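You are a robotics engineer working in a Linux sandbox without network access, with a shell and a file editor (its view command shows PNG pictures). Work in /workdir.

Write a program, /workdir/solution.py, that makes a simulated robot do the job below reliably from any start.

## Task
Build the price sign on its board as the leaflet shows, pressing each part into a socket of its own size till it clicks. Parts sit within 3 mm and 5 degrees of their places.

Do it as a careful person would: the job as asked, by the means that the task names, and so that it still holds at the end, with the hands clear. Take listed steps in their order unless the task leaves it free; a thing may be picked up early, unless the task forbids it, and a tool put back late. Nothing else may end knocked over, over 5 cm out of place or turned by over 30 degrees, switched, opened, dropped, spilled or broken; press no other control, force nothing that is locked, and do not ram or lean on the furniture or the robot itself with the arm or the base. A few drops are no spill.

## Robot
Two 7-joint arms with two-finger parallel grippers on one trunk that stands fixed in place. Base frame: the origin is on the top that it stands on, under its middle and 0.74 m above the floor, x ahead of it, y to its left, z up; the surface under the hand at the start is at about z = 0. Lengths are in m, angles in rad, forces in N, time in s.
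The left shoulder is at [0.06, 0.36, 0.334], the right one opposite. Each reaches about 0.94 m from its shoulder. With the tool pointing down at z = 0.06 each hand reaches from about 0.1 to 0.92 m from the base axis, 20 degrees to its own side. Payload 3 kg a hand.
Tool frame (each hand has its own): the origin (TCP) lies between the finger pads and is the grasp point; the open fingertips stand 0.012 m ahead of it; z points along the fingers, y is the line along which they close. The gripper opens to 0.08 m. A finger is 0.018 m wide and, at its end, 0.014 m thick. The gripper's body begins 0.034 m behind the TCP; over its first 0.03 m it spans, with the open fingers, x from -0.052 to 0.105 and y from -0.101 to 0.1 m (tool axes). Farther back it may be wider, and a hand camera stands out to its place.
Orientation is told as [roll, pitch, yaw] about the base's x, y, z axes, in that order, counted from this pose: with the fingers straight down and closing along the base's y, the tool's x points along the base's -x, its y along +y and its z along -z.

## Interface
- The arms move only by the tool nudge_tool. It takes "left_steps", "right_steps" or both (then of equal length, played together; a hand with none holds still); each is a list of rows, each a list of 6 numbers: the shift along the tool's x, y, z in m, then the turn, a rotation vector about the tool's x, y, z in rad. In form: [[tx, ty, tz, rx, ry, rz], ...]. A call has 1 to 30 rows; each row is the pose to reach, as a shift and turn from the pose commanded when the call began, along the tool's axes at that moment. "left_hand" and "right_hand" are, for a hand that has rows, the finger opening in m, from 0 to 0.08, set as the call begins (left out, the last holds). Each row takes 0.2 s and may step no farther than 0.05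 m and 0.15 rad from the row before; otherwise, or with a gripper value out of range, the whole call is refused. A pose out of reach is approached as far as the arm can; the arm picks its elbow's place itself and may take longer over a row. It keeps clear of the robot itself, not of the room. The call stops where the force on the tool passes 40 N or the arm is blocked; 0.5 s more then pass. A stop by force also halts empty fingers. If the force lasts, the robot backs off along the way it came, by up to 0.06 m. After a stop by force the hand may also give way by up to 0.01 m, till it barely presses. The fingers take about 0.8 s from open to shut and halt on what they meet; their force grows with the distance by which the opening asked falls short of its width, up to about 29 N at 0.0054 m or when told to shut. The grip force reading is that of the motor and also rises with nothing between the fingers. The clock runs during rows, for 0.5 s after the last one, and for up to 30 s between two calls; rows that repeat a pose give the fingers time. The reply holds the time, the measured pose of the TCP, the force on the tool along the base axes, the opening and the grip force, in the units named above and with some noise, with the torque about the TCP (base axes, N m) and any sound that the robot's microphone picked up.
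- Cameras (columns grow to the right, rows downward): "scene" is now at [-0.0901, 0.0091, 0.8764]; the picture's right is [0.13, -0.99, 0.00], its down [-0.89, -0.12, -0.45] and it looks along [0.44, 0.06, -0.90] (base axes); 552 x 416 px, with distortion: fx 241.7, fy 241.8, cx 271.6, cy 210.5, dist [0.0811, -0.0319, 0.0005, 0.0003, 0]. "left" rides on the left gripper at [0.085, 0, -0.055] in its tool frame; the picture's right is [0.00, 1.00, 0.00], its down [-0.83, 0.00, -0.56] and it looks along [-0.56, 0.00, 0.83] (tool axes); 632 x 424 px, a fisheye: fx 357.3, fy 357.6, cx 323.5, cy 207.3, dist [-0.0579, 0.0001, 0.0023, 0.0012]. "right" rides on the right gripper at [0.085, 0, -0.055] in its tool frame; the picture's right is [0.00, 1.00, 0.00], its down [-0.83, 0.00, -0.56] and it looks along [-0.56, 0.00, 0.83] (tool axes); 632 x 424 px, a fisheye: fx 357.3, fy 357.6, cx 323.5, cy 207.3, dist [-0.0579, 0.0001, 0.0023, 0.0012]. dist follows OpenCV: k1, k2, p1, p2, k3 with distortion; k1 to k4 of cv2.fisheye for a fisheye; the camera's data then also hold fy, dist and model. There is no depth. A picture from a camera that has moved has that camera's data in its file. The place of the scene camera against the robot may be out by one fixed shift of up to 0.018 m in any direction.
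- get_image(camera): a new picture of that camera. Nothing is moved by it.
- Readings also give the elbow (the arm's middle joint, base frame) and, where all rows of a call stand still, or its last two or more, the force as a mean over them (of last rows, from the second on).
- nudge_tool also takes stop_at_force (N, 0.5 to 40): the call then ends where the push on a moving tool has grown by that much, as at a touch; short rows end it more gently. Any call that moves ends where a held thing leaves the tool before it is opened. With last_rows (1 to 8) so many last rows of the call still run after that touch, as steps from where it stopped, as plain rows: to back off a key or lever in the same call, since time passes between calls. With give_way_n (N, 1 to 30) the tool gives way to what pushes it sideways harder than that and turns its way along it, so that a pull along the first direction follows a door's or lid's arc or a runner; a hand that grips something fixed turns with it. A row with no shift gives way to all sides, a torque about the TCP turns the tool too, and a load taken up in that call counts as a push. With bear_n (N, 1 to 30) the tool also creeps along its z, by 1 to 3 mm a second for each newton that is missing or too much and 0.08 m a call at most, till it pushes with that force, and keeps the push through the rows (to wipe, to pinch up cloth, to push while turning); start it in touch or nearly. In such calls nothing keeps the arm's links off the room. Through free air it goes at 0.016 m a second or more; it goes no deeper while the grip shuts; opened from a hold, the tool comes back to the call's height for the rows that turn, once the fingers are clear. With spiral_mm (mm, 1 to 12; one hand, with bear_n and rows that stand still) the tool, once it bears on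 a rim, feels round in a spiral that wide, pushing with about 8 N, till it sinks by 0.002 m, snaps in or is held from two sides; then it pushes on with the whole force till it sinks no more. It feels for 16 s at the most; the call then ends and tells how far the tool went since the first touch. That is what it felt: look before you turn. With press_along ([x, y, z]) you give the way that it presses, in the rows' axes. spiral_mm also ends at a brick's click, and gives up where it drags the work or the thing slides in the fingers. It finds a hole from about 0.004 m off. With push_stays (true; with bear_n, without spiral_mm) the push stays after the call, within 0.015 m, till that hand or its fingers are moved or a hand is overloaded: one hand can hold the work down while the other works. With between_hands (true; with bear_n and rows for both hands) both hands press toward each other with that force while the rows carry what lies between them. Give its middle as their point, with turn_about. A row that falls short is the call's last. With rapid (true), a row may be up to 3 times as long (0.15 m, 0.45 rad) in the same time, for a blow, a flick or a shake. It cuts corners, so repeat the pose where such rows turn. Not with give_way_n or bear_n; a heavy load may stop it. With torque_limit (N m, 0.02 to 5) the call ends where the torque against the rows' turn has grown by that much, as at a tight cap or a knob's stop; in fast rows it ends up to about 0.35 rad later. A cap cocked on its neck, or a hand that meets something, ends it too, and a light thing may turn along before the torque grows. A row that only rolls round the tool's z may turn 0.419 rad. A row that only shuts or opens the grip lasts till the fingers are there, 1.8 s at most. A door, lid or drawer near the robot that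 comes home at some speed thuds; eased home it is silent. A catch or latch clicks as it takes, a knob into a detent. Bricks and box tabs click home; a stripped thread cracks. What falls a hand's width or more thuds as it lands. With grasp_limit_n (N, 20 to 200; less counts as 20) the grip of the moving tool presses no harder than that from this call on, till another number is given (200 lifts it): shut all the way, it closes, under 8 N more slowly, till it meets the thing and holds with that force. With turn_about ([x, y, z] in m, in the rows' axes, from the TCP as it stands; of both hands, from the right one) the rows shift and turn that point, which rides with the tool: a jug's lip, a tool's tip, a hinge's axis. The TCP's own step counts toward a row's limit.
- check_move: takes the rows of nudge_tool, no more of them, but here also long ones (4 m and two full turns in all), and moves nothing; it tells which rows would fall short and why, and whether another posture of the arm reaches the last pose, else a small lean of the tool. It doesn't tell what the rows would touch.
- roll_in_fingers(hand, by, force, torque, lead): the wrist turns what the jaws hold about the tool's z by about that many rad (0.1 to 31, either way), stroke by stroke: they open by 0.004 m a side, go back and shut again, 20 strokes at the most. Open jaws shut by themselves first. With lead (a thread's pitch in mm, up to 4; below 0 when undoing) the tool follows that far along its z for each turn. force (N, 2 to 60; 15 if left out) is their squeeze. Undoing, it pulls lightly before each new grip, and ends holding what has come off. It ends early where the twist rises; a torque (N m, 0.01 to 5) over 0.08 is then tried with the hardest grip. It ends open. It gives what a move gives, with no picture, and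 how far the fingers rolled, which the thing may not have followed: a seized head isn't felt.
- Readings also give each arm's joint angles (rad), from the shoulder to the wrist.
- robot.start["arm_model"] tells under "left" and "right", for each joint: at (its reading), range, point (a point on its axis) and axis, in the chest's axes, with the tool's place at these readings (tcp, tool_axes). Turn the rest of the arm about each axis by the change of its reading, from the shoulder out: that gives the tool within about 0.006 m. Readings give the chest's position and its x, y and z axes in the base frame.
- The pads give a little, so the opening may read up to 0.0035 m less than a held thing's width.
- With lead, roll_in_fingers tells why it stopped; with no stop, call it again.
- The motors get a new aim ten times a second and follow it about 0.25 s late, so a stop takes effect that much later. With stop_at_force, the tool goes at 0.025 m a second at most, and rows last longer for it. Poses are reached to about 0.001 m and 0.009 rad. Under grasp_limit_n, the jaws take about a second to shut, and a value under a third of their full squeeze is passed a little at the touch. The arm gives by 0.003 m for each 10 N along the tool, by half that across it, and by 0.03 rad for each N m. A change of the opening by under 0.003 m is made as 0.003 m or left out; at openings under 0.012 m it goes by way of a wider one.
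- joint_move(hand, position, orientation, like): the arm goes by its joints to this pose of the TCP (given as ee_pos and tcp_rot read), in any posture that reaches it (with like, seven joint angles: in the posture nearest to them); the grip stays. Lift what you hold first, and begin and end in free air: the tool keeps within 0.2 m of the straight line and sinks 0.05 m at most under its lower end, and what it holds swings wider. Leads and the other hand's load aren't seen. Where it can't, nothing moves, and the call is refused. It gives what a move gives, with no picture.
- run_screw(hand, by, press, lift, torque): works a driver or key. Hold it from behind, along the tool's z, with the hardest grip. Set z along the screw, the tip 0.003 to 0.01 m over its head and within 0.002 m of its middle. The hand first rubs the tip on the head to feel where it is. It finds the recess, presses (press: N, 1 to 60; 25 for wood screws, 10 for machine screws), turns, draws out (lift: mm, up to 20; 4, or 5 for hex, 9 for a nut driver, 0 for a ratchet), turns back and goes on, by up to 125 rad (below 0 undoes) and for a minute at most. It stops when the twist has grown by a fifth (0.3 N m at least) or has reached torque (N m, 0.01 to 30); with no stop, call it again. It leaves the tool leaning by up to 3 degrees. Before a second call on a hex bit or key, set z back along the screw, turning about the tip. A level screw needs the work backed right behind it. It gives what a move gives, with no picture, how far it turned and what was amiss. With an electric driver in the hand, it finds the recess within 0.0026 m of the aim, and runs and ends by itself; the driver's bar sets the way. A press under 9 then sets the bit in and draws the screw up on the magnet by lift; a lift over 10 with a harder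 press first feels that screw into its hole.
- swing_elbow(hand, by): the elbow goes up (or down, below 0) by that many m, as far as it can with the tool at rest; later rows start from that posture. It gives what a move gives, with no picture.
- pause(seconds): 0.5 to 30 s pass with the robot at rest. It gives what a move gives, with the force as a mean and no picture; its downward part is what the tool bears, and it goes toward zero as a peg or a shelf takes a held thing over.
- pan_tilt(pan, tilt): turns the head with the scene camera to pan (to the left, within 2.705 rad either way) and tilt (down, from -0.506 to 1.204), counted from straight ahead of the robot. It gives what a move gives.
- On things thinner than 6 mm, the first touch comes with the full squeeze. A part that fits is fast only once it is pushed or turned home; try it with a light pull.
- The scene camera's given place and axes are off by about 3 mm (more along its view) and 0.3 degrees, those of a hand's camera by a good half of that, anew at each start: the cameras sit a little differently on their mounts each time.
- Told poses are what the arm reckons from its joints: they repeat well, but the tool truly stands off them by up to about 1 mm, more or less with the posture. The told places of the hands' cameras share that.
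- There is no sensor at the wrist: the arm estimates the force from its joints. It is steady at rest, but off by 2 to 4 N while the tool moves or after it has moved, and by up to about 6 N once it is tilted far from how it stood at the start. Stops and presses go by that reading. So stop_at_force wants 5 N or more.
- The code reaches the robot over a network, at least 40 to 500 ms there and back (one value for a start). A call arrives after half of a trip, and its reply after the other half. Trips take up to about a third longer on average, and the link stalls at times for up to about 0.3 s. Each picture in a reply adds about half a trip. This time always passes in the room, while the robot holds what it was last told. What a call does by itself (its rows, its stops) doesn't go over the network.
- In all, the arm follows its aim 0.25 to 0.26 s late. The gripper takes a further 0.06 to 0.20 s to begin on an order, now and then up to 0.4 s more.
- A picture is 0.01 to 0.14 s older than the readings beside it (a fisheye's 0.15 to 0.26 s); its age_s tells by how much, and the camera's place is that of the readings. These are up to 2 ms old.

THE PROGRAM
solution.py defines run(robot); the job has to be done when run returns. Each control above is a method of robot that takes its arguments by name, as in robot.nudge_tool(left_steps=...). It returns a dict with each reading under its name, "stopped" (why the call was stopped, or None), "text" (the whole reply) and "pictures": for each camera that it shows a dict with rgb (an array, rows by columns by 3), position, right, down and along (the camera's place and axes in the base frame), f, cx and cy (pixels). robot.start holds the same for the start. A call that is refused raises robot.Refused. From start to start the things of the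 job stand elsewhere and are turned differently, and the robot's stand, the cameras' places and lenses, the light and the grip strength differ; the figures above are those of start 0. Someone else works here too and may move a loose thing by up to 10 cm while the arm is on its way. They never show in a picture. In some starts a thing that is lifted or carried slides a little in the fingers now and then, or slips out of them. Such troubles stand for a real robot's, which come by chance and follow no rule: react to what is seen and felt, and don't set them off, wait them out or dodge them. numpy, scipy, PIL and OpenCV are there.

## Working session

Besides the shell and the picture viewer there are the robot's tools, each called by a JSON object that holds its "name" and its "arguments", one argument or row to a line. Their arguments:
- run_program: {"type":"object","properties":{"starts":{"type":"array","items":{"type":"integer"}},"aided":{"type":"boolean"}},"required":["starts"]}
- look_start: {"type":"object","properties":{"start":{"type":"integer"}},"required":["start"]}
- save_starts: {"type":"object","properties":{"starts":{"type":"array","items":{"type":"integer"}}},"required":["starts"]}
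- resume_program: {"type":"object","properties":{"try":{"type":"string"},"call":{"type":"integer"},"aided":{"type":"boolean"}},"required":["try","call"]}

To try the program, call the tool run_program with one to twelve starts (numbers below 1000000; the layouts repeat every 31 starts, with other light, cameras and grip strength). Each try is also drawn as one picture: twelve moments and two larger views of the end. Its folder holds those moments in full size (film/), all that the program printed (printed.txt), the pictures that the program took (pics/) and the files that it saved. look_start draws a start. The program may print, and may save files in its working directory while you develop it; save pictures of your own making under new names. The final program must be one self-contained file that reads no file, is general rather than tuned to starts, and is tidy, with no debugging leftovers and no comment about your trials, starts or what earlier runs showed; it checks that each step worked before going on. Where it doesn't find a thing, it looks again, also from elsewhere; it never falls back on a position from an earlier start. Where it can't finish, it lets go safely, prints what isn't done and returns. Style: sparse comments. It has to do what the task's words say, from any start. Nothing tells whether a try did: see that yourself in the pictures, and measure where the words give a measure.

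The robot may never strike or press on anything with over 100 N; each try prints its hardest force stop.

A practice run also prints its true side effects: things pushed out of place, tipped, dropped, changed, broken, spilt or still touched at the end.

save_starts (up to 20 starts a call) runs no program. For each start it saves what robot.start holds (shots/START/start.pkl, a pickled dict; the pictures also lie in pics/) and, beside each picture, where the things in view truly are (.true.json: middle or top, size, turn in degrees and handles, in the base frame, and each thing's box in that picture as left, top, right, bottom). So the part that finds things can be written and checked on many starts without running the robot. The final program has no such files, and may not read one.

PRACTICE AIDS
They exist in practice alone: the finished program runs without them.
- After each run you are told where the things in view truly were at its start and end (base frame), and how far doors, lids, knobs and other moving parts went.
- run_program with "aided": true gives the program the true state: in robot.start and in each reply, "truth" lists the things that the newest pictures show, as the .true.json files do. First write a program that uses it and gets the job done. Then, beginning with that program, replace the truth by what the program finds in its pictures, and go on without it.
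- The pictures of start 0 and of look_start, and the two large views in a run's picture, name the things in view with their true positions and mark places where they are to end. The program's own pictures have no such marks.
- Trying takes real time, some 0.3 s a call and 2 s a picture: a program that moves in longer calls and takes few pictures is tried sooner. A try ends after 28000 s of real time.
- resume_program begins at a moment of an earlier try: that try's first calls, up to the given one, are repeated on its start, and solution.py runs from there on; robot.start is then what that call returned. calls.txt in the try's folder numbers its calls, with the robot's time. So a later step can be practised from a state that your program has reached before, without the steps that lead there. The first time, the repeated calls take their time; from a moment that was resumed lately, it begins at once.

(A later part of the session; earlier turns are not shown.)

View /workdir/dev/m0.png

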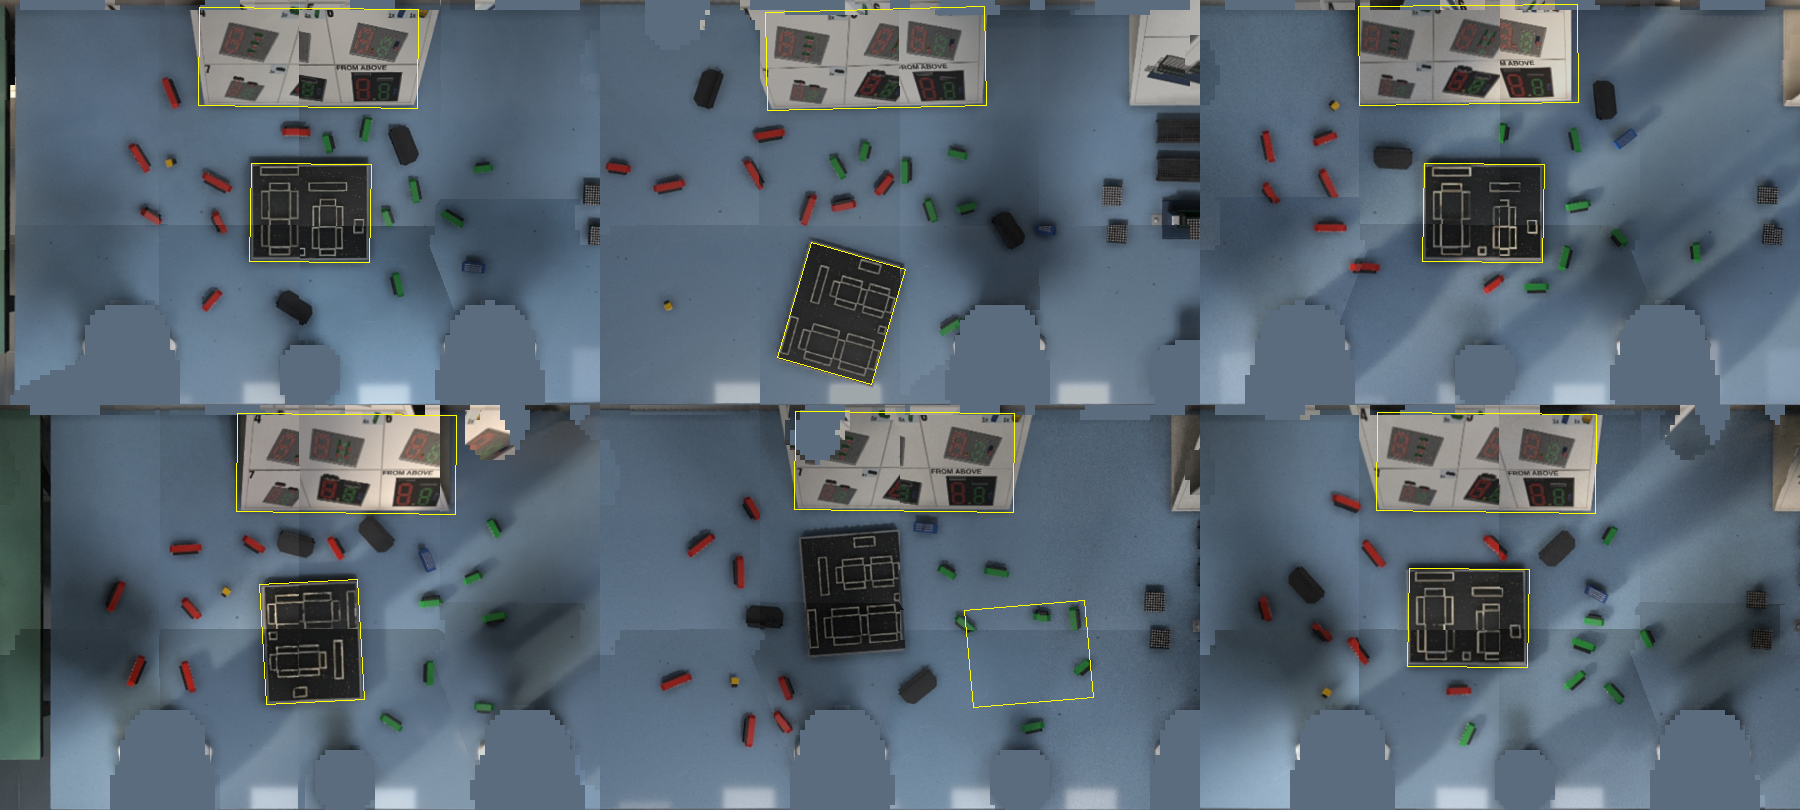

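```bash
cd /workdir; ls -la . src dev; wc -l src/*.py; cat src/a_head.py src/b_shape.py src/c_cam.py
```

```text
.:
total 68
drwxr-xr-x  8 agent agent  4096 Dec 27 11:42 .
drwxr-xr-x 22 root  root   4096 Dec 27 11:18 ..
drwxr-xr-x  2 agent agent  4096 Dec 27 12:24 dev
drwxr-xr-x  2 agent agent  4096 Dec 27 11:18 pics
drwxr-xr-x 19 agent agent  4096 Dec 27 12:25 runs
drwxr-xr-x 33 agent agent  4096 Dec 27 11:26 shots
-rw-r--r--  1 agent agent 34188 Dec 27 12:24 solution.py
drwxr-xr-x  2 agent agent  4096 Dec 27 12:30 src
drwxr-xr-x  3 agent agent  4096 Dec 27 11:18 start0

dev:
total 9316
drwxr-xr-x 2 agent agent    4096 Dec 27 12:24 .
drwxr-xr-x 8 agent agent    4096 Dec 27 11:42 ..
-rw-r--r-- 1 agent agent    1197 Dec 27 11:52 balls.py
-rw-r--r-- 1 agent agent    2206 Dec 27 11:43 board0.py
-rw-r--r-- 1 agent agent    2370 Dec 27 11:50 board1.py
-rwxr-xr-x 1 agent agent      55 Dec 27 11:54 build.sh
-rw-r--r-- 1 agent agent    2244 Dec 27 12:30 common.py
-rw-r--r-- 1 agent agent    4114 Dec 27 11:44 dims.py
-rw-r--r-- 1 agent agent    1542 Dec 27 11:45 dims2.py
-rw-r--r-- 1 agent agent    1161 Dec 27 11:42 fing.py
-rw-r--r-- 1 agent agent    1930 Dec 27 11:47 fing2.py
-rw-r--r-- 1 agent agent     948 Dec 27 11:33 geo.py
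-rw-r--r-- 1 agent agent    1090 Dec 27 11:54 hand0.py
-rw-r--r-- 1 agent agent    1109 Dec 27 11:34 kin0.py
-rw-r--r-- 1 agent agent    2695 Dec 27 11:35 kin1.py
-rw-r--r-- 1 agent agent    1362 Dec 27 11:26 lib0.py
-rw-r--r-- 1 agent agent    1413 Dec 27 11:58 logged.py
-rw-r--r-- 1 agent agent 1788210 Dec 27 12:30 m0.png
-rw-r--r-- 1 agent agent 2269457 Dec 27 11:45 m1.png
-rw-r--r-- 1 agent agent 2972934 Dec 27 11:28 m2.png
-rw-r--r-- 1 agent agent 2394752 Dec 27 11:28 m3.png
-rw-r--r-- 1 agent agent     872 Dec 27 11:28 mont.py
-rw-r--r-- 1 agent agent     771 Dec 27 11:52 ortho.py
-rw-r--r-- 1 agent agent    7086 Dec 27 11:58 probe1.py
-rw-r--r-- 1 agent agent    2399 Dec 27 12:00 probe2.py
-rw-r--r-- 1 agent agent    1037 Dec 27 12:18 probe3.py
-rw-r--r-- 1 agent agent    2046 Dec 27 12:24 probe4.py
-rw-r--r-- 1 agent agent     922 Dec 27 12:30 t.py

src:
total 60
drwxr-xr-x 2 agent agent 4096 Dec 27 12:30 .
drwxr-xr-x 8 agent agent 4096 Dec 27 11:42 ..
-rw-r--r-- 1 agent agent 1375 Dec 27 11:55 a_head.py
-rw-r--r-- 1 agent agent 2498 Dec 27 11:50 b_shape.py
-rw-r--r-- 1 agent agent 7495 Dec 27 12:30 c_cam.py
-rw-r--r-- 1 agent agent 4838 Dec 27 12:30 d_things.py
-rw-r--r-- 1 agent agent 7897 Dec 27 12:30 d_vision.py
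-rw-r--r-- 1 agent agent 6010 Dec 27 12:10 e_arm.py
-rw-r--r-- 1 agent agent 6142 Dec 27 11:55 f_plan.py
-rw-r--r-- 1 agent agent 4015 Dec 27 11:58 g_hand.py
   67 src/a_head.py
   60 src/b_shape.py
  146 src/c_cam.py
   85 src/d_things.py
  147 src/d_vision.py
  113 src/e_arm.py
  137 src/f_plan.py
   95 src/g_hand.py
  850 total
"""Build the price sign: find the parts, turn them upright from hand to hand, press them home."""
import itertools
from collections import namedtuple

import cv2
import numpy as np
from scipy import ndimage
from scipy.spatial import ConvexHull
from scipy.spatial.distance import cdist
from scipy.spatial.transform import Rotation

MM = 0.001
UP = np.array([0.0, 0.0, 1.0])
DOWN = np.diag([-1.0, 1.0, -1.0])


def unit(v):
    v = np.asarray(v, float)
    return v / (np.linalg.norm(v, axis=-1, keepdims=True) + 1e-12)


def pose(p=(0, 0, 0), R=None):
    T = np.eye(4)
    T[:3, 3] = p
    if R is not None:
        T[:3, :3] = R
    return T


def spin(axis, angle):
    return pose(R=Rotation.from_rotvec(np.eye(3)['xyz'.index(axis)] * angle).as_matrix())


def twist(v):
    return pose(v[:3], Rotation.from_rotvec(v[3:]).as_matrix())


def untwist(T):
    return np.r_[T[:3, 3], Rotation.from_matrix(T[:3, :3]).as_rotvec()]


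def inv(T):
    return pose(-T[:3, :3].T @ T[:3, 3], T[:3, :3].T)


def apply(T, P):
    return np.asarray(P) @ T[:3, :3].T + T[:3, 3]


def shifted(T, v):
    return pose(v) @ T


def aimed(p, z, x):
    z = unit(z)
    x = unit(np.asarray(x, float) - z * np.dot(x, z))
    return pose(p, np.c_[x, np.cross(z, x), z])


def heading(T):
    return np.arctan2(T[1, 0], T[0, 0])


def apart(A, B):
    return np.linalg.norm(A[:2, 3] - B[:2, 3])


# ---------------------------------------------------------------- shapes

class Solid:
    """A convex piece of one colour."""

    def __init__(self, corners, colour):
        self.V, self.colour = np.array(corners, float), colour
        planes = np.unique(ConvexHull(self.V).equations.round(7) + 0.0, axis=0)
        self.N, self.d = planes[:, :3], planes[:, 3]

    def moved(self, T):
        other = object.__new__(Solid)
        other.V, other.colour, other.N = apply(T, self.V), self.colour, self.N @ T[:3, :3].T
        other.d = self.d - other.N @ T[:3, 3]
        return other

    def edges(self):
        on = abs(self.V @ self.N.T + self.d) < 1e-6
        for i, j in itertools.combinations(range(len(self.V)), 2):
            faces = np.flatnonzero(on[i] & on[j])
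            if len(faces) == 2:
                yield self.V[i], self.V[j], self.N[faces[0]], self.N[faces[1]]

    def depth(self, eye, rays):
        """Distance along each ray to the solid, infinite for a miss."""
        slope = rays @ self.N.T
        t = -(self.N @ eye + self.d) / np.where(slope == 0, 1e-12, slope)
        near, far = np.where(slope < 0, t, 0).max(1), np.where(slope >= 0, t, np.inf).min(1)
        return np.where(near < far, near, np.inf)


def box(x, y, z, colour):
    """Sizes in mm; a single number is a length about zero."""
    spans = [(-s / 2, s / 2) if np.isscalar(s) else s for s in (x, y, z)]
    return Solid(np.array(list(itertools.product(*spans))) * MM, colour)


def prism(outline, axis, span, colour):
    """An outline in the two other axes, drawn out along this one. Sizes in mm."""
    return Solid(np.array([np.insert(np.array(p, float), 'xyz'.index(axis), h) for p in outline for h in span]) * MM, colour)


class Shape:
    """Solids with points strung along their edges."""

    def __init__(self, solids, step=1.5 * MM, above=-1.0):
        self.solids, rows, colours = solids, [], []
        for s in solids:
            for a, b, n1, n2 in s.edges():
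                n = int(np.linalg.norm(b - a) / step)
                if min(a[2], b[2]) > above and s.colour in SIGNAL:
                    rows += [np.r_[a + (b - a) * (i + 1) / (n + 1), unit(b - a), n1, n2] for i in range(n)]
                    colours += [s.colour] * n
        self.P, self.along, self.n1, self.n2 = np.split(np.array(rows), 4, axis=1)
        self.colour, self.V = np.array(colours), np.vstack([s.V for s in solids])

    def at(self, T):
        return [s.moved(T) for s in self.solids]


# ---------------------------------------------------------------- pictures

class View:
    """A picture with its camera. Colours are taken relative to the table's."""

    def __init__(self, pic, T=None, solids=(), balls=()):
        self.pic, self.rgb = pic, np.asarray(pic['rgb'], np.float32)
        self.size = np.array(self.rgb.shape[1::-1])
        self.T = aimed(pic['position'], pic['along'], pic['right']) if T is None else T
        self.solids, self.balls, self.cache = list(solids), balls, {}
        r, g, b = np.log(cv2.blur(self.rgb, (3, 3))[::4, ::4].reshape(-1, 3).T + 4)
        table = (b - r > 0.14) & (b - r < 0.6) & (abs(g - (r + b) / 2) < 0.12) & (b > 4)
        tint = np.exp(np.median([r[table], g[table], b[table]], axis=1)) if table.mean() > 0.03 else (90, 108, 126)
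        self.tinted = self.rgb / np.float32(tint)
        self.even = self.tinted / np.maximum(cv2.blur(self.tinted.mean(2), (61, 61)), 0.4)[..., None]

    @property
    def eye(self):
        return self.T[:3, 3]

    def project(self, P):
        q = (np.asarray(P) - self.eye) @ self.T[:3, :3]
        c, k = self.pic, self.pic['dist']
        if c['model'] == 'fisheye':
            r = np.hypot(q[..., 0], q[..., 1]) + 1e-12
            t = np.minimum(np.arctan2(r, q[..., 2]), 1.5)
            g = t * np.polyval([k[3], k[2], k[1], k[0], 1], t * t) / r
            x, y = q[..., 0] * g, q[..., 1] * g
        else:
            x, y = (q[..., i] / np.maximum(q[..., 2], 1e-3) for i in (0, 1))
            r2 = np.minimum(x * x + y * y, 2.5)
            g = np.polyval([k[4], k[1], k[0], 1], r2)
            x, y = x * g + 2 * k[2] * x * y + k[3] * (r2 + 2 * x * x), y * g + k[2] * (r2 + 2 * y * y) + 2 * k[3] * x * y
        return np.stack([c['f'] * x + c['cx'], c['fy'] * y + c['cy']], -1)

    def rays(self, uv):
        c = self.pic
        K = np.array([[c['f'], 0, c['cx']], [0, c['fy'], c['cy']], [0, 0, 1]])
        undo = cv2.fisheye.undistortPoints if c['model'] == 'fisheye' else cv2.undistortPoints
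        xy = undo(np.array(uv, float).reshape(-1, 1, 2), K, np.array(c['dist'], float))[:, 0]
        return unit(np.c_[xy, np.ones(len(xy))]) @ self.T[:3, :3].T

    def ground(self, uv, z=0.0):
        d = self.rays(uv)
        return self.eye + d * ((z - self.eye[2]) / np.minimum(d[:, 2], -1e-3))[:, None]

    def holds(self, uv, margin=2):
        return ((uv > margin) & (uv < self.size - 1 - margin)).all(-1)

    def shows(self, P, solids=()):
        """Which of these points lie in the picture, hidden neither by the robot nor by these solids."""
        far, rays = np.linalg.norm(P - self.eye, axis=1), unit(P - self.eye)
        free = self.holds(self.project(P), 6) & (rays @ self.T[:3, 2] > 0.56)
        for ball in self.balls:
            along = np.clip(rays @ (ball[:3] - self.eye), 0, far)
            free &= np.linalg.norm(self.eye + rays * along[:, None] - ball[:3], axis=1) > ball[3]
        free[free] = first_hit(self.solids + list(solids), self.eye, rays[free])[0] > far[free]
        return free

    def signal(self, colour):
        """A picture that is high on things of this colour."""
        if colour not in self.cache:
            self.cache[colour] = cv2.GaussianBlur(self.even @ np.float32(SIGNAL[colour]), (0, 0), 0.7)
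        return self.cache[colour]


SIGNAL = {'red': (0.8, -0.8, 0), 'green': (-0.8, 1.6, -0.8), 'yellow': (0.2, 0.7, -1), 'blue': (-1.6, 0, 1.0),
          'black': (-0.2, -0.5, -0.8), 'white': (0.3, 0.3, 0.3), 'pad': (-0.2, -0.5, -0.8)}


def sample(img, uv):
    return ndimage.map_coordinates(img, [uv[..., 1], uv[..., 0]], order=1, mode='nearest')


def first_hit(solids, eye, rays):
    depth = np.array([np.full(len(rays), 9.0)] + [s.depth(eye, rays) for s in solids])
    return depth.min(0), np.array([''] + [s.colour for s in solids])[depth.argmin(0)]


def outline(view, shape, T, others=()):
    """Edge points where the shape is seen against another colour, their outward normals and signals."""
    eye = apply(inv(T), view.eye)
    look = unit(shape.P - eye)
    keep = (look * shape.n1).sum(1) * (look * shape.n2).sum(1) < 0
    keep &= view.holds(view.project(apply(T, shape.P)), 4) & (abs((look * shape.along).sum(1)) < 0.97)
    P, colour = shape.P[keep], shape.colour[keep]
    out = unit(np.cross(look[keep], shape.along[keep]))
    out *= np.sign((out * (shape.n1 + shape.n2)[keep]).sum(1))[:, None]
    far = np.linalg.norm(P - eye, axis=1)
    solids = shape.solids + [s.moved(inv(T)) for s in others]
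    depth, inner = first_hit(solids, eye, unit(P - 0.03 * MM * out - eye))
    behind, outer = first_hit(solids, eye, unit(P + out * far[:, None] / 250 - eye))
    ok = (depth > far - MM) & (inner == colour) & (outer != colour)
    ok &= ~np.isin(outer, ('hand', 'pad', 'metal')) | (behind > far + 5 * MM)
    ok &= ~((colour == 'black') & np.isin(outer, ('pad', 'board')))
    P, out, colour, outer = P[ok], out[ok], colour[ok], outer[ok]
    uv = view.project(apply(T, P))
    along = unit(view.project(apply(T, P + 0.1 * MM * shape.along[keep][ok])) - uv)
    normal = along[:, ::-1] * [1, -1]
    normal *= np.sign((normal * (view.project(apply(T, P + 0.1 * MM * out)) - uv)).sum(1))[:, None]
    flip = (colour == 'black') & np.isin(outer, ('red', 'green', 'yellow'))
    normal[flip] *= -1
    return P, normal, np.where(flip, outer, colour)


def find_edges(view, uv, normal, colour, reach):
    """Offset along each normal of the nearest strong fall in that colour's signal, and its steepness."""
    s = np.arange(-reach - 1.5, reach + 1.6, 0.5)
    profile = np.zeros((len(uv), len(s)))
    for c in set(colour):
        m = colour == c
        profile[m] = sample(view.signal(c), uv[m, None] + s[:, None] * normal[m, None])
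    fall, s = (profile[:, :-4] - profile[:, 4:]) / 2, s[2:-2]
    peak = (fall[:, 1:-1] >= fall[:, :-2]) & (fall[:, 1:-1] >= fall[:, 2:])
    score = fall[:, 1:-1] * peak * np.exp(-0.5 * (s[1:-1] / reach) ** 2)
    i, k = np.arange(len(uv)), score.argmax(1) + 1
    a, b, c = fall[i, k - 1], fall[i, k], fall[i, k + 1]
    return s[k] + 0.25 * np.clip((a - c) / np.minimum(a - 2 * b + c, -1e-9), -1, 1), np.where(score.max(1) > 0, b, 0)


Fit = namedtuple('Fit', 'T score count spread')


def fit(view, shape, T, sigma, others=(), reaches=(8, 5, 3, 2, 2), frame=None):
    """Pull the shape's outline onto the picture's edges. Sigma limits the six motions about the frame's axes."""
    frame = T if frame is None else frame
    sigma, x, local = np.maximum(sigma, 1e-7), np.zeros(6), inv(frame) @ T
    for reach in reaches:
        P, normal, colour = outline(view, shape, T, others)
        if len(P) < 12:
            return Fit(T, 0.0, len(P), sigma)
        uv = view.project(apply(T, P))
        offset, steep = find_edges(view, uv, normal, colour, reach)
        J = np.stack([((view.project(apply(frame @ twist(x + e) @ local, P)) - uv) * normal).sum(1) / 1e-5
                      for e in np.eye(6) * 1e-5], 1)
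        trust, step = np.clip(steep / 0.04, 0, 1) ** 2, np.zeros(6)
        for scale in (reach, reach / 2, reach / 3, reach / 4):
            w = trust / (1 + ((offset - J @ step) / scale) ** 2) ** 2
            H = J.T @ (J * w[:, None]) + np.diag(sigma ** -2.0)
            step = np.linalg.solve(H, J.T @ (w * offset) - x / sigma ** 2)
        x = x + step
        T = frame @ twist(x) @ local
    score = np.mean(trust * np.exp(-0.5 * (offset - J @ step) ** 2))
    return Fit(T, score, len(P), np.sqrt(np.diag(np.linalg.inv(H))))
```

```bash
cd /workdir; cat src/d_things.py src/d_vision.py
```

```text
# ---------------------------------------------------------------- the job's things
# A part's frame: origin under its black foot, x along its length, z up as it sits in its socket.

FOOT, RIM, BOARD = 6 * MM, 24 * MM, (240, 195)


class Kind:
    def __init__(self, name, colour, size, foot, sockets, solids, waist=None):
        self.name, self.colour = name, colour
        self.length, self.width, self.height = np.array(size) * MM
        self.foot, self.waist = np.array(foot) * MM, self.width if waist is None else waist * MM
        self.shape = Shape([box(*foot, (0, 6), 'black')] + solids, MM)
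        self.sockets = [pose([x * MM, y * MM, -FOOT]) @ spin('z', np.radians(a)) for x, y, a in sockets]
        self.middle = np.array([0, 0, self.height / 2])
        self.turns = [spin('z', a) for a in np.arange(0, 6, np.pi / 2 if size[0] == size[1] else np.pi)]
        lean = np.arctan2(self.width - self.waist, 2 * (self.height - 8.5 * MM))
        self.rests = [self.resting(spin('x', a)) for a in (np.pi / 2 + lean, 0, np.pi)[:2 if lean else 3]]

    def resting(self, T):
        """The same attitude, with the part on the ground and the middle of its main piece over the origin."""
        x, y, _ = apply(T, max(self.shape.solids, key=lambda s: np.ptp(s.V[:, 2])).V).mean(0)
        return shifted(T, [-x, -y, -apply(T, self.shape.V)[:, 2].min()])


def bar(name, colour, length, width, sockets):
    a, b = length / 2, width / 2
    head = prism([(a, 0), (a - b, b), (b - a, b), (-a, 0), (b - a, -b), (a - b, -b)], 'z', (6, 18), colour)
    return Kind(name, colour, (length, width, 18), (length - width - 2, width - 3), sockets, [head])


def digit(x, y, across, up):
    return ([(x, y + k * up, 0) for k in (-1, 0, 1)],
            [(x + i * across / 2, y + j * up / 2, 90) for i in (-1, 1) for j in (-1, 1)])


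LARGE, SMALL = digit(-66, -14, 54, 68), digit(42, -29, 44, 54)
FIN = prism([(-38, 8.5), (-38, 30), (-28, 42), (28, 42), (38, 30), (38, 8.5)], 'y', (-1.5, 1.5), 'black')
# In the leaflet's order; sockets in mm and degrees from the board's middle.
KINDS = [bar('short red bar', 'red', 50, 14, LARGE[0]),
         bar('long red bar', 'red', 64, 14, LARGE[1]),
         bar('short green bar', 'green', 40, 12, SMALL[0]),
         bar('long green bar', 'green', 50, 12, SMALL[1]),
         Kind('blue driver', 'blue', (44, 18, 22), (36, 14), [(101, -27, 90)],
              [box(44, 18, (6, 20), 'blue'), box(34, 13, (20, 22), 'metal')]),
         Kind('yellow dot', 'yellow', (14, 14, 18), (10, 10), [(-8, -82, 0)], [box(14, 14, (6, 18), 'yellow')]),
         Kind('visor', 'black', (76, 16, 42), (68, 12), [(-66, 84, 0), (42, 55, 0)],
              [box(76, 16, (6, 8.5), 'black'), FIN], waist=3)]


def rim_walls(kind, socket):
    for turn, (a, b) in zip(range(4), itertools.cycle([kind.foot / MM / 2 + 0.3, kind.foot[::-1] / MM / 2 + 0.3])):
        wall = prism([(a, 0), (a + 2, 0), (a + 2, 6), (a + 1.2, 6), (a, 4.8)], 'y', (-b - 2, b + 2), 'white')
        yield wall.moved(socket @ spin('z', turn * np.pi / 2))


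# The board's frame lies at the top of its rims.
PLATE = box(*BOARD, (-24, -6), 'board')
RIMS = [wall for kind in KINDS for socket in kind.sockets for wall in rim_walls(kind, socket)]

OCTAGON = np.array([(np.cos(a), np.sin(a)) for a in (np.arange(8) + 0.5) * np.pi / 4]) / np.cos(np.pi / 8)
MAST = [prism(OCTAGON * 51, 'z', (0, 66), 'hand'), box((-110, 74), 56, (84, 108), 'hand'),
        prism(OCTAGON * 17, 'z', (0, 900), 'hand').moved(pose([0, 0, 0.1]) @ spin('y', -0.24))]
# The leaflet's frame lies in the middle of its lower edge, x pointing to its back.
LEAFLET = prism([(-2, 0), (146, 266), (195, 266), (195, 0)], 'y', (-219, 219), 'white')

LENS = aimed([0.085, 0, -0.055], [-0.085, 0, 0.125], [0, 1, 0])
PAD_OUTLINE = np.array([(-9.25, -4.6), (10.0, -4.6), (9.85, 9.27), (-8, 9.27)])
OPEN_PADS = Shape([prism(PAD_OUTLINE * k, 'y', (s * a, s * b), colour) for s in (-1, 1)
                   for k, a, b, colour in ((1, 42.45, 48.65, 'pad'), (1.01, 39.95, 42.95, 'hand'))], 0.7 * MM)
PALM = [prism([(-24, -34), (24, -34), (32, -55), (32, -100), (-32, -100), (-32, -55)], 'y', (-101, 101), 'hand'),
        box((-52, -32), 28, (-66, -34), 'pad')]
STALK = [prism([(92, -38), (106, -59), (84, -74), (70, -53)], 'y', (-16, 16), 'pad'),
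         prism([(30, -92), (30, -80), (76, -58), (80, -70)], 'y', (-7, 7), 'pad')]


def fingers(opening):
    out = []
    for s in (-1, 1):
        for yz, x, colour in (([(0, -4.6), (8.7, -4.6), (8.7, 12), (0, 12)], 9, 'pad'),
                              ([(8.7, -4.6), (15, -4.6), (13.5, 12), (8.7, 12)], 9, 'hand'),
                              ([(6, -4.6), (15, -4.6), (26, -22), (26, -34), (10, -34)], 10.5, 'hand')):
            out.append(prism([(s * (opening / MM / 2 + y), z) for y, z in yz], 'x', (-x, x), colour))
    return out


# ---------------------------------------------------------------- finding things

Part = namedtuple('Part', 'kind T score')


def disc(n):
    return cv2.getStructuringElement(cv2.MORPH_ELLIPSE, (n, n))


def chart(low, high, step, z):
    x, y = (np.arange(a, b, step) for a, b in zip(low, high))
    return np.stack(np.broadcast_arrays(x[:, None], y, z), -1)


def overhead(view, P, solids=()):
    """The picture laid onto a grid of points, and where it shows them."""
    uv = np.float32(view.project(P))
    coarse = P[2::5, 2::5]
    shown = cv2.erode(np.uint8(view.shows(coarse.reshape(-1, 3), solids).reshape(coarse.shape[:2])), np.ones((3, 3)))
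    return (cv2.remap(view.tinted, uv[..., 0], uv[..., 1], cv2.INTER_LINEAR),
            cv2.resize(shown, P.shape[1::-1], interpolation=cv2.INTER_NEAREST) > 0)


def mosaic(views, P):
    """Each point's colour from the view that sees it most steeply."""
    picture, best = np.ones(P.shape, np.float32), np.zeros(P.shape[:2])
    for view in views:
        colours, shown = overhead(view, P, MAST)
        steep = shown * unit(view.eye - P)[..., 2]
        picture[steep > best], best = colours[steep > best], np.maximum(best, steep)
    return picture, best > 0


def match(picture, P, pattern, radius, angles):
    """For each turn, the pose at which the pattern, a function of x and y, correlates best."""
    step = P[1, 0, 0] - P[0, 0, 0]
    n = int(radius / step)
    G = chart([-n * step] * 2, [(n + 0.5) * step] * 2, step, 0.0)
    picture = cv2.copyMakeBorder(np.float32(picture), n, n, n, n, cv2.BORDER_CONSTANT, value=0)
    for angle in angles:
        local = apply(spin('z', -angle), G)
        yield angle, cv2.matchTemplate(picture, np.float32(pattern(local[..., 0], local[..., 1])), cv2.TM_CCORR)


def board_guesses(views, P):
    picture, _ = mosaic(views, P)
    light = np.log(cv2.GaussianBlur(picture.max(2), (0, 0), 0.8) + 0.1)
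    dark = np.clip(cv2.blur(cv2.dilate(cv2.medianBlur(light, 5), disc(9)), (71, 71)) - light - 0.25, -0.3, 0.3)
    dark = np.clip(0.62 - cv2.erode(picture[..., 2], disc(5)), -0.2, 0.2) + 0.8 * np.clip(cv2.blur(light, (7, 7)) - light, -0.5, 0.2)

    def pattern(x, y):
        out = np.maximum(abs(x) - BOARD[0] * MM / 2, abs(y) - BOARD[1] * MM / 2)
        weight = 0.25 * (out < 0) + 1.0 * (out > -0.015) * (out < 0) - 1.5 * (out > 0.004) * (out < 0.02)
        for kind in KINDS:
            for S in kind.sockets:
                u, v, _ = np.moveaxis(abs(apply(inv(S), np.stack([x, y, x * 0], -1))), -1, 0)
                weight = weight - 2.0 * (abs(np.maximum(u - kind.foot[0] / 2, v - kind.foot[1] / 2) - 1.3 * MM) < 2 * MM)
        return weight

    found = [(score.max(), pose(P[np.unravel_index(score.argmax(), score.shape)]) @ spin('z', angle))
             for angle, score in match(dark, P, pattern, 0.18, np.arange(0, 2 * np.pi, 0.05))]
    return [T for _, T in sorted(found, key=lambda f: -f[0])]


def find_leaflet(views, P, board):
    """The leaflet's pale lower edge against the blue table, at the bench where the board lies."""
    picture, shown = mosaic(views, P)
    pale = np.clip(np.log((picture[..., 0] + 0.05) / (picture[..., 2] + 0.05)), 0, 0.3) * (picture[..., 0] > 0.55) * shown

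    def pattern(x, y):
        wide = abs(y) < 0.216
        return (abs(x) < 0.016) * (np.sign(x) * wide - 2.0 * (x > 0) * ~wide * (abs(y) < 0.26))

    near = (abs(P[..., 1] - board[1, 3]) < 0.35) & (P[..., 0] > board[0, 3])
    score, T = max(((s.max(), pose(P[np.unravel_index(s.argmax(), s.shape)]) @ spin('z', angle)) for angle, s in (
        (angle, s * near) for angle, s in match(pale, P, pattern, 0.27, np.arange(-0.3, 0.3, 0.012)))), key=lambda f: f[0])
    return T, score * (P[1, 0, 0] - P[0, 0, 0]) ** 2 / (0.016 * 0.432 * 0.3)


def colour_masks(picture):
    r, g, b = np.moveaxis(picture / (picture.sum(-1, keepdims=True) + 0.2), -1, 0)
    return {'red': (r > 0.46) & (g < 0.255), 'yellow': (b < 0.17) & (g > 0.28) & (r > 0.39),
            'green': (g > 0.385) & (r < 0.33), 'blue': (b > 0.39) & (b - r > 0.14)}


class Blobs:
    """What stands out from the table in one view, on a chart with a pixel for each millimetre."""

    def __init__(self, view, centre, radius, solids, z=0.009):
        self.view, self.z = view, z
        self.P = chart(centre[:2] - radius - 0.06, centre[:2] + radius + 0.06, MM, z)
        picture, self.shown = overhead(view, self.P, solids)
        picture = cv2.GaussianBlur(picture, (0, 0), 0.8)
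        self.masks = {c: cv2.morphologyEx(np.uint8(m), cv2.MORPH_CLOSE, disc(15 if c == 'blue' else 7)) > 0
                      for c, m in colour_masks(picture).items()}
        blue = picture[..., 2]
        around = cv2.morphologyEx(cv2.medianBlur(np.minimum(blue, 1.2), 5), cv2.MORPH_CLOSE, np.ones((65, 65)))
        self.masks['black'] = (blue < 0.58 * around) & ~np.any(list(self.masks.values()), axis=0)
        self.near = np.linalg.norm(self.P[..., :2] - centre[:2], axis=2) < radius

    def __iter__(self):
        """Each blob's colour and points, and whether it is seen whole."""
        for colour, mask in self.masks.items():
            mask = mask & self.shown if colour == 'black' else mask
            n, labels, _, middles = cv2.connectedComponentsWithStats(
                cv2.morphologyEx(np.uint8(mask), cv2.MORPH_OPEN, disc(15 if colour == 'black' else 5)))
            cut = set(labels[cv2.erode(np.uint8(self.shown), disc(5), borderValue=0) == 0])
            for i in range(1, n):
                own = labels == i
                if self.near[int(middles[i, 1]), int(middles[i, 0])] and own.sum() > 70 and self.shown[own].mean() > 0.3:
                    yield colour, self.P[own], i not in cut

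    def overlap(self, kind, T):
        """How well the part's own colours cover what is seen about it."""
        reach = np.linalg.norm(self.P[::2, ::2, :2] - apply(T, kind.middle)[:2], axis=2) < kind.length / 2 + 0.02
        P = self.P[::2, ::2][reach]
        colours = first_hit(kind.shape.at(T), self.view.eye, unit(P - self.view.eye))[1]
        main, black = (self.masks[c][::2, ::2][reach] for c in (kind.colour, 'black'))
        agree = (black & (colours == 'black')) | (main & (colours != 'black') & (colours != ''))
        close = cdist(P, P[colours != '']).min(1, initial=1) < 6 * MM
        return agree.sum() / (((main | black) & close).sum() + ((colours != '') & ~main & ~black).sum() + 1)


def settle(view, kind, T, others, reaches=(8, 5, 3, 2, 2), slack=4 * MM):
    """Fit a part that rests on a level surface."""
    return fit(view, kind.shape, T, [slack, slack, 0.2 * MM, 0, 0, 0.15], others, reaches, pose(apply(T, kind.middle)))


def identify(blobs, colour, points, floor=0.0):
    """The part that explains a blob best."""
    view, guesses = blobs.view, []
    spread, axes = np.linalg.eigh(np.cov(points[:, :2].T))
    yaw, pixel = np.arctan2(axes[1, 1], axes[0, 1]), np.linalg.norm(points.mean(0) - view.eye) / view.pic['f']
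    for kind in KINDS:
        if kind.colour != colour or abs(np.sqrt(12 * spread[1]) - kind.length) > 0.025:
            continue
        for rest in kind.rests:
            middle = view.ground(view.project(points.mean(0)), floor + apply(rest, kind.middle)[2] + 2 * MM)[0]
            turns = np.arange(0, 6.2, np.pi / 6) if len(kind.turns) == 4 else np.array([0, np.pi])
            for turn in turns if rest is kind.rests[0] else turns[:len(turns) // len(kind.turns)]:
                T = pose([*middle[:2], floor]) @ spin('z', yaw + turn) @ rest
                guesses.append((kind, settle(view, kind, T, (), np.maximum(np.array([5, 3, 2]) * MM / pixel, 2))))
    parts = [Part(kind, f.T, f.score * blobs.overlap(kind, f.T)) for kind, f in (
        (kind, settle(view, kind, f.T, view.solids, (3, 2))) for kind, f in sorted(guesses, key=lambda g: -g[1].score)[:4])]
    return max(parts, key=lambda p: p.score, default=None)
```

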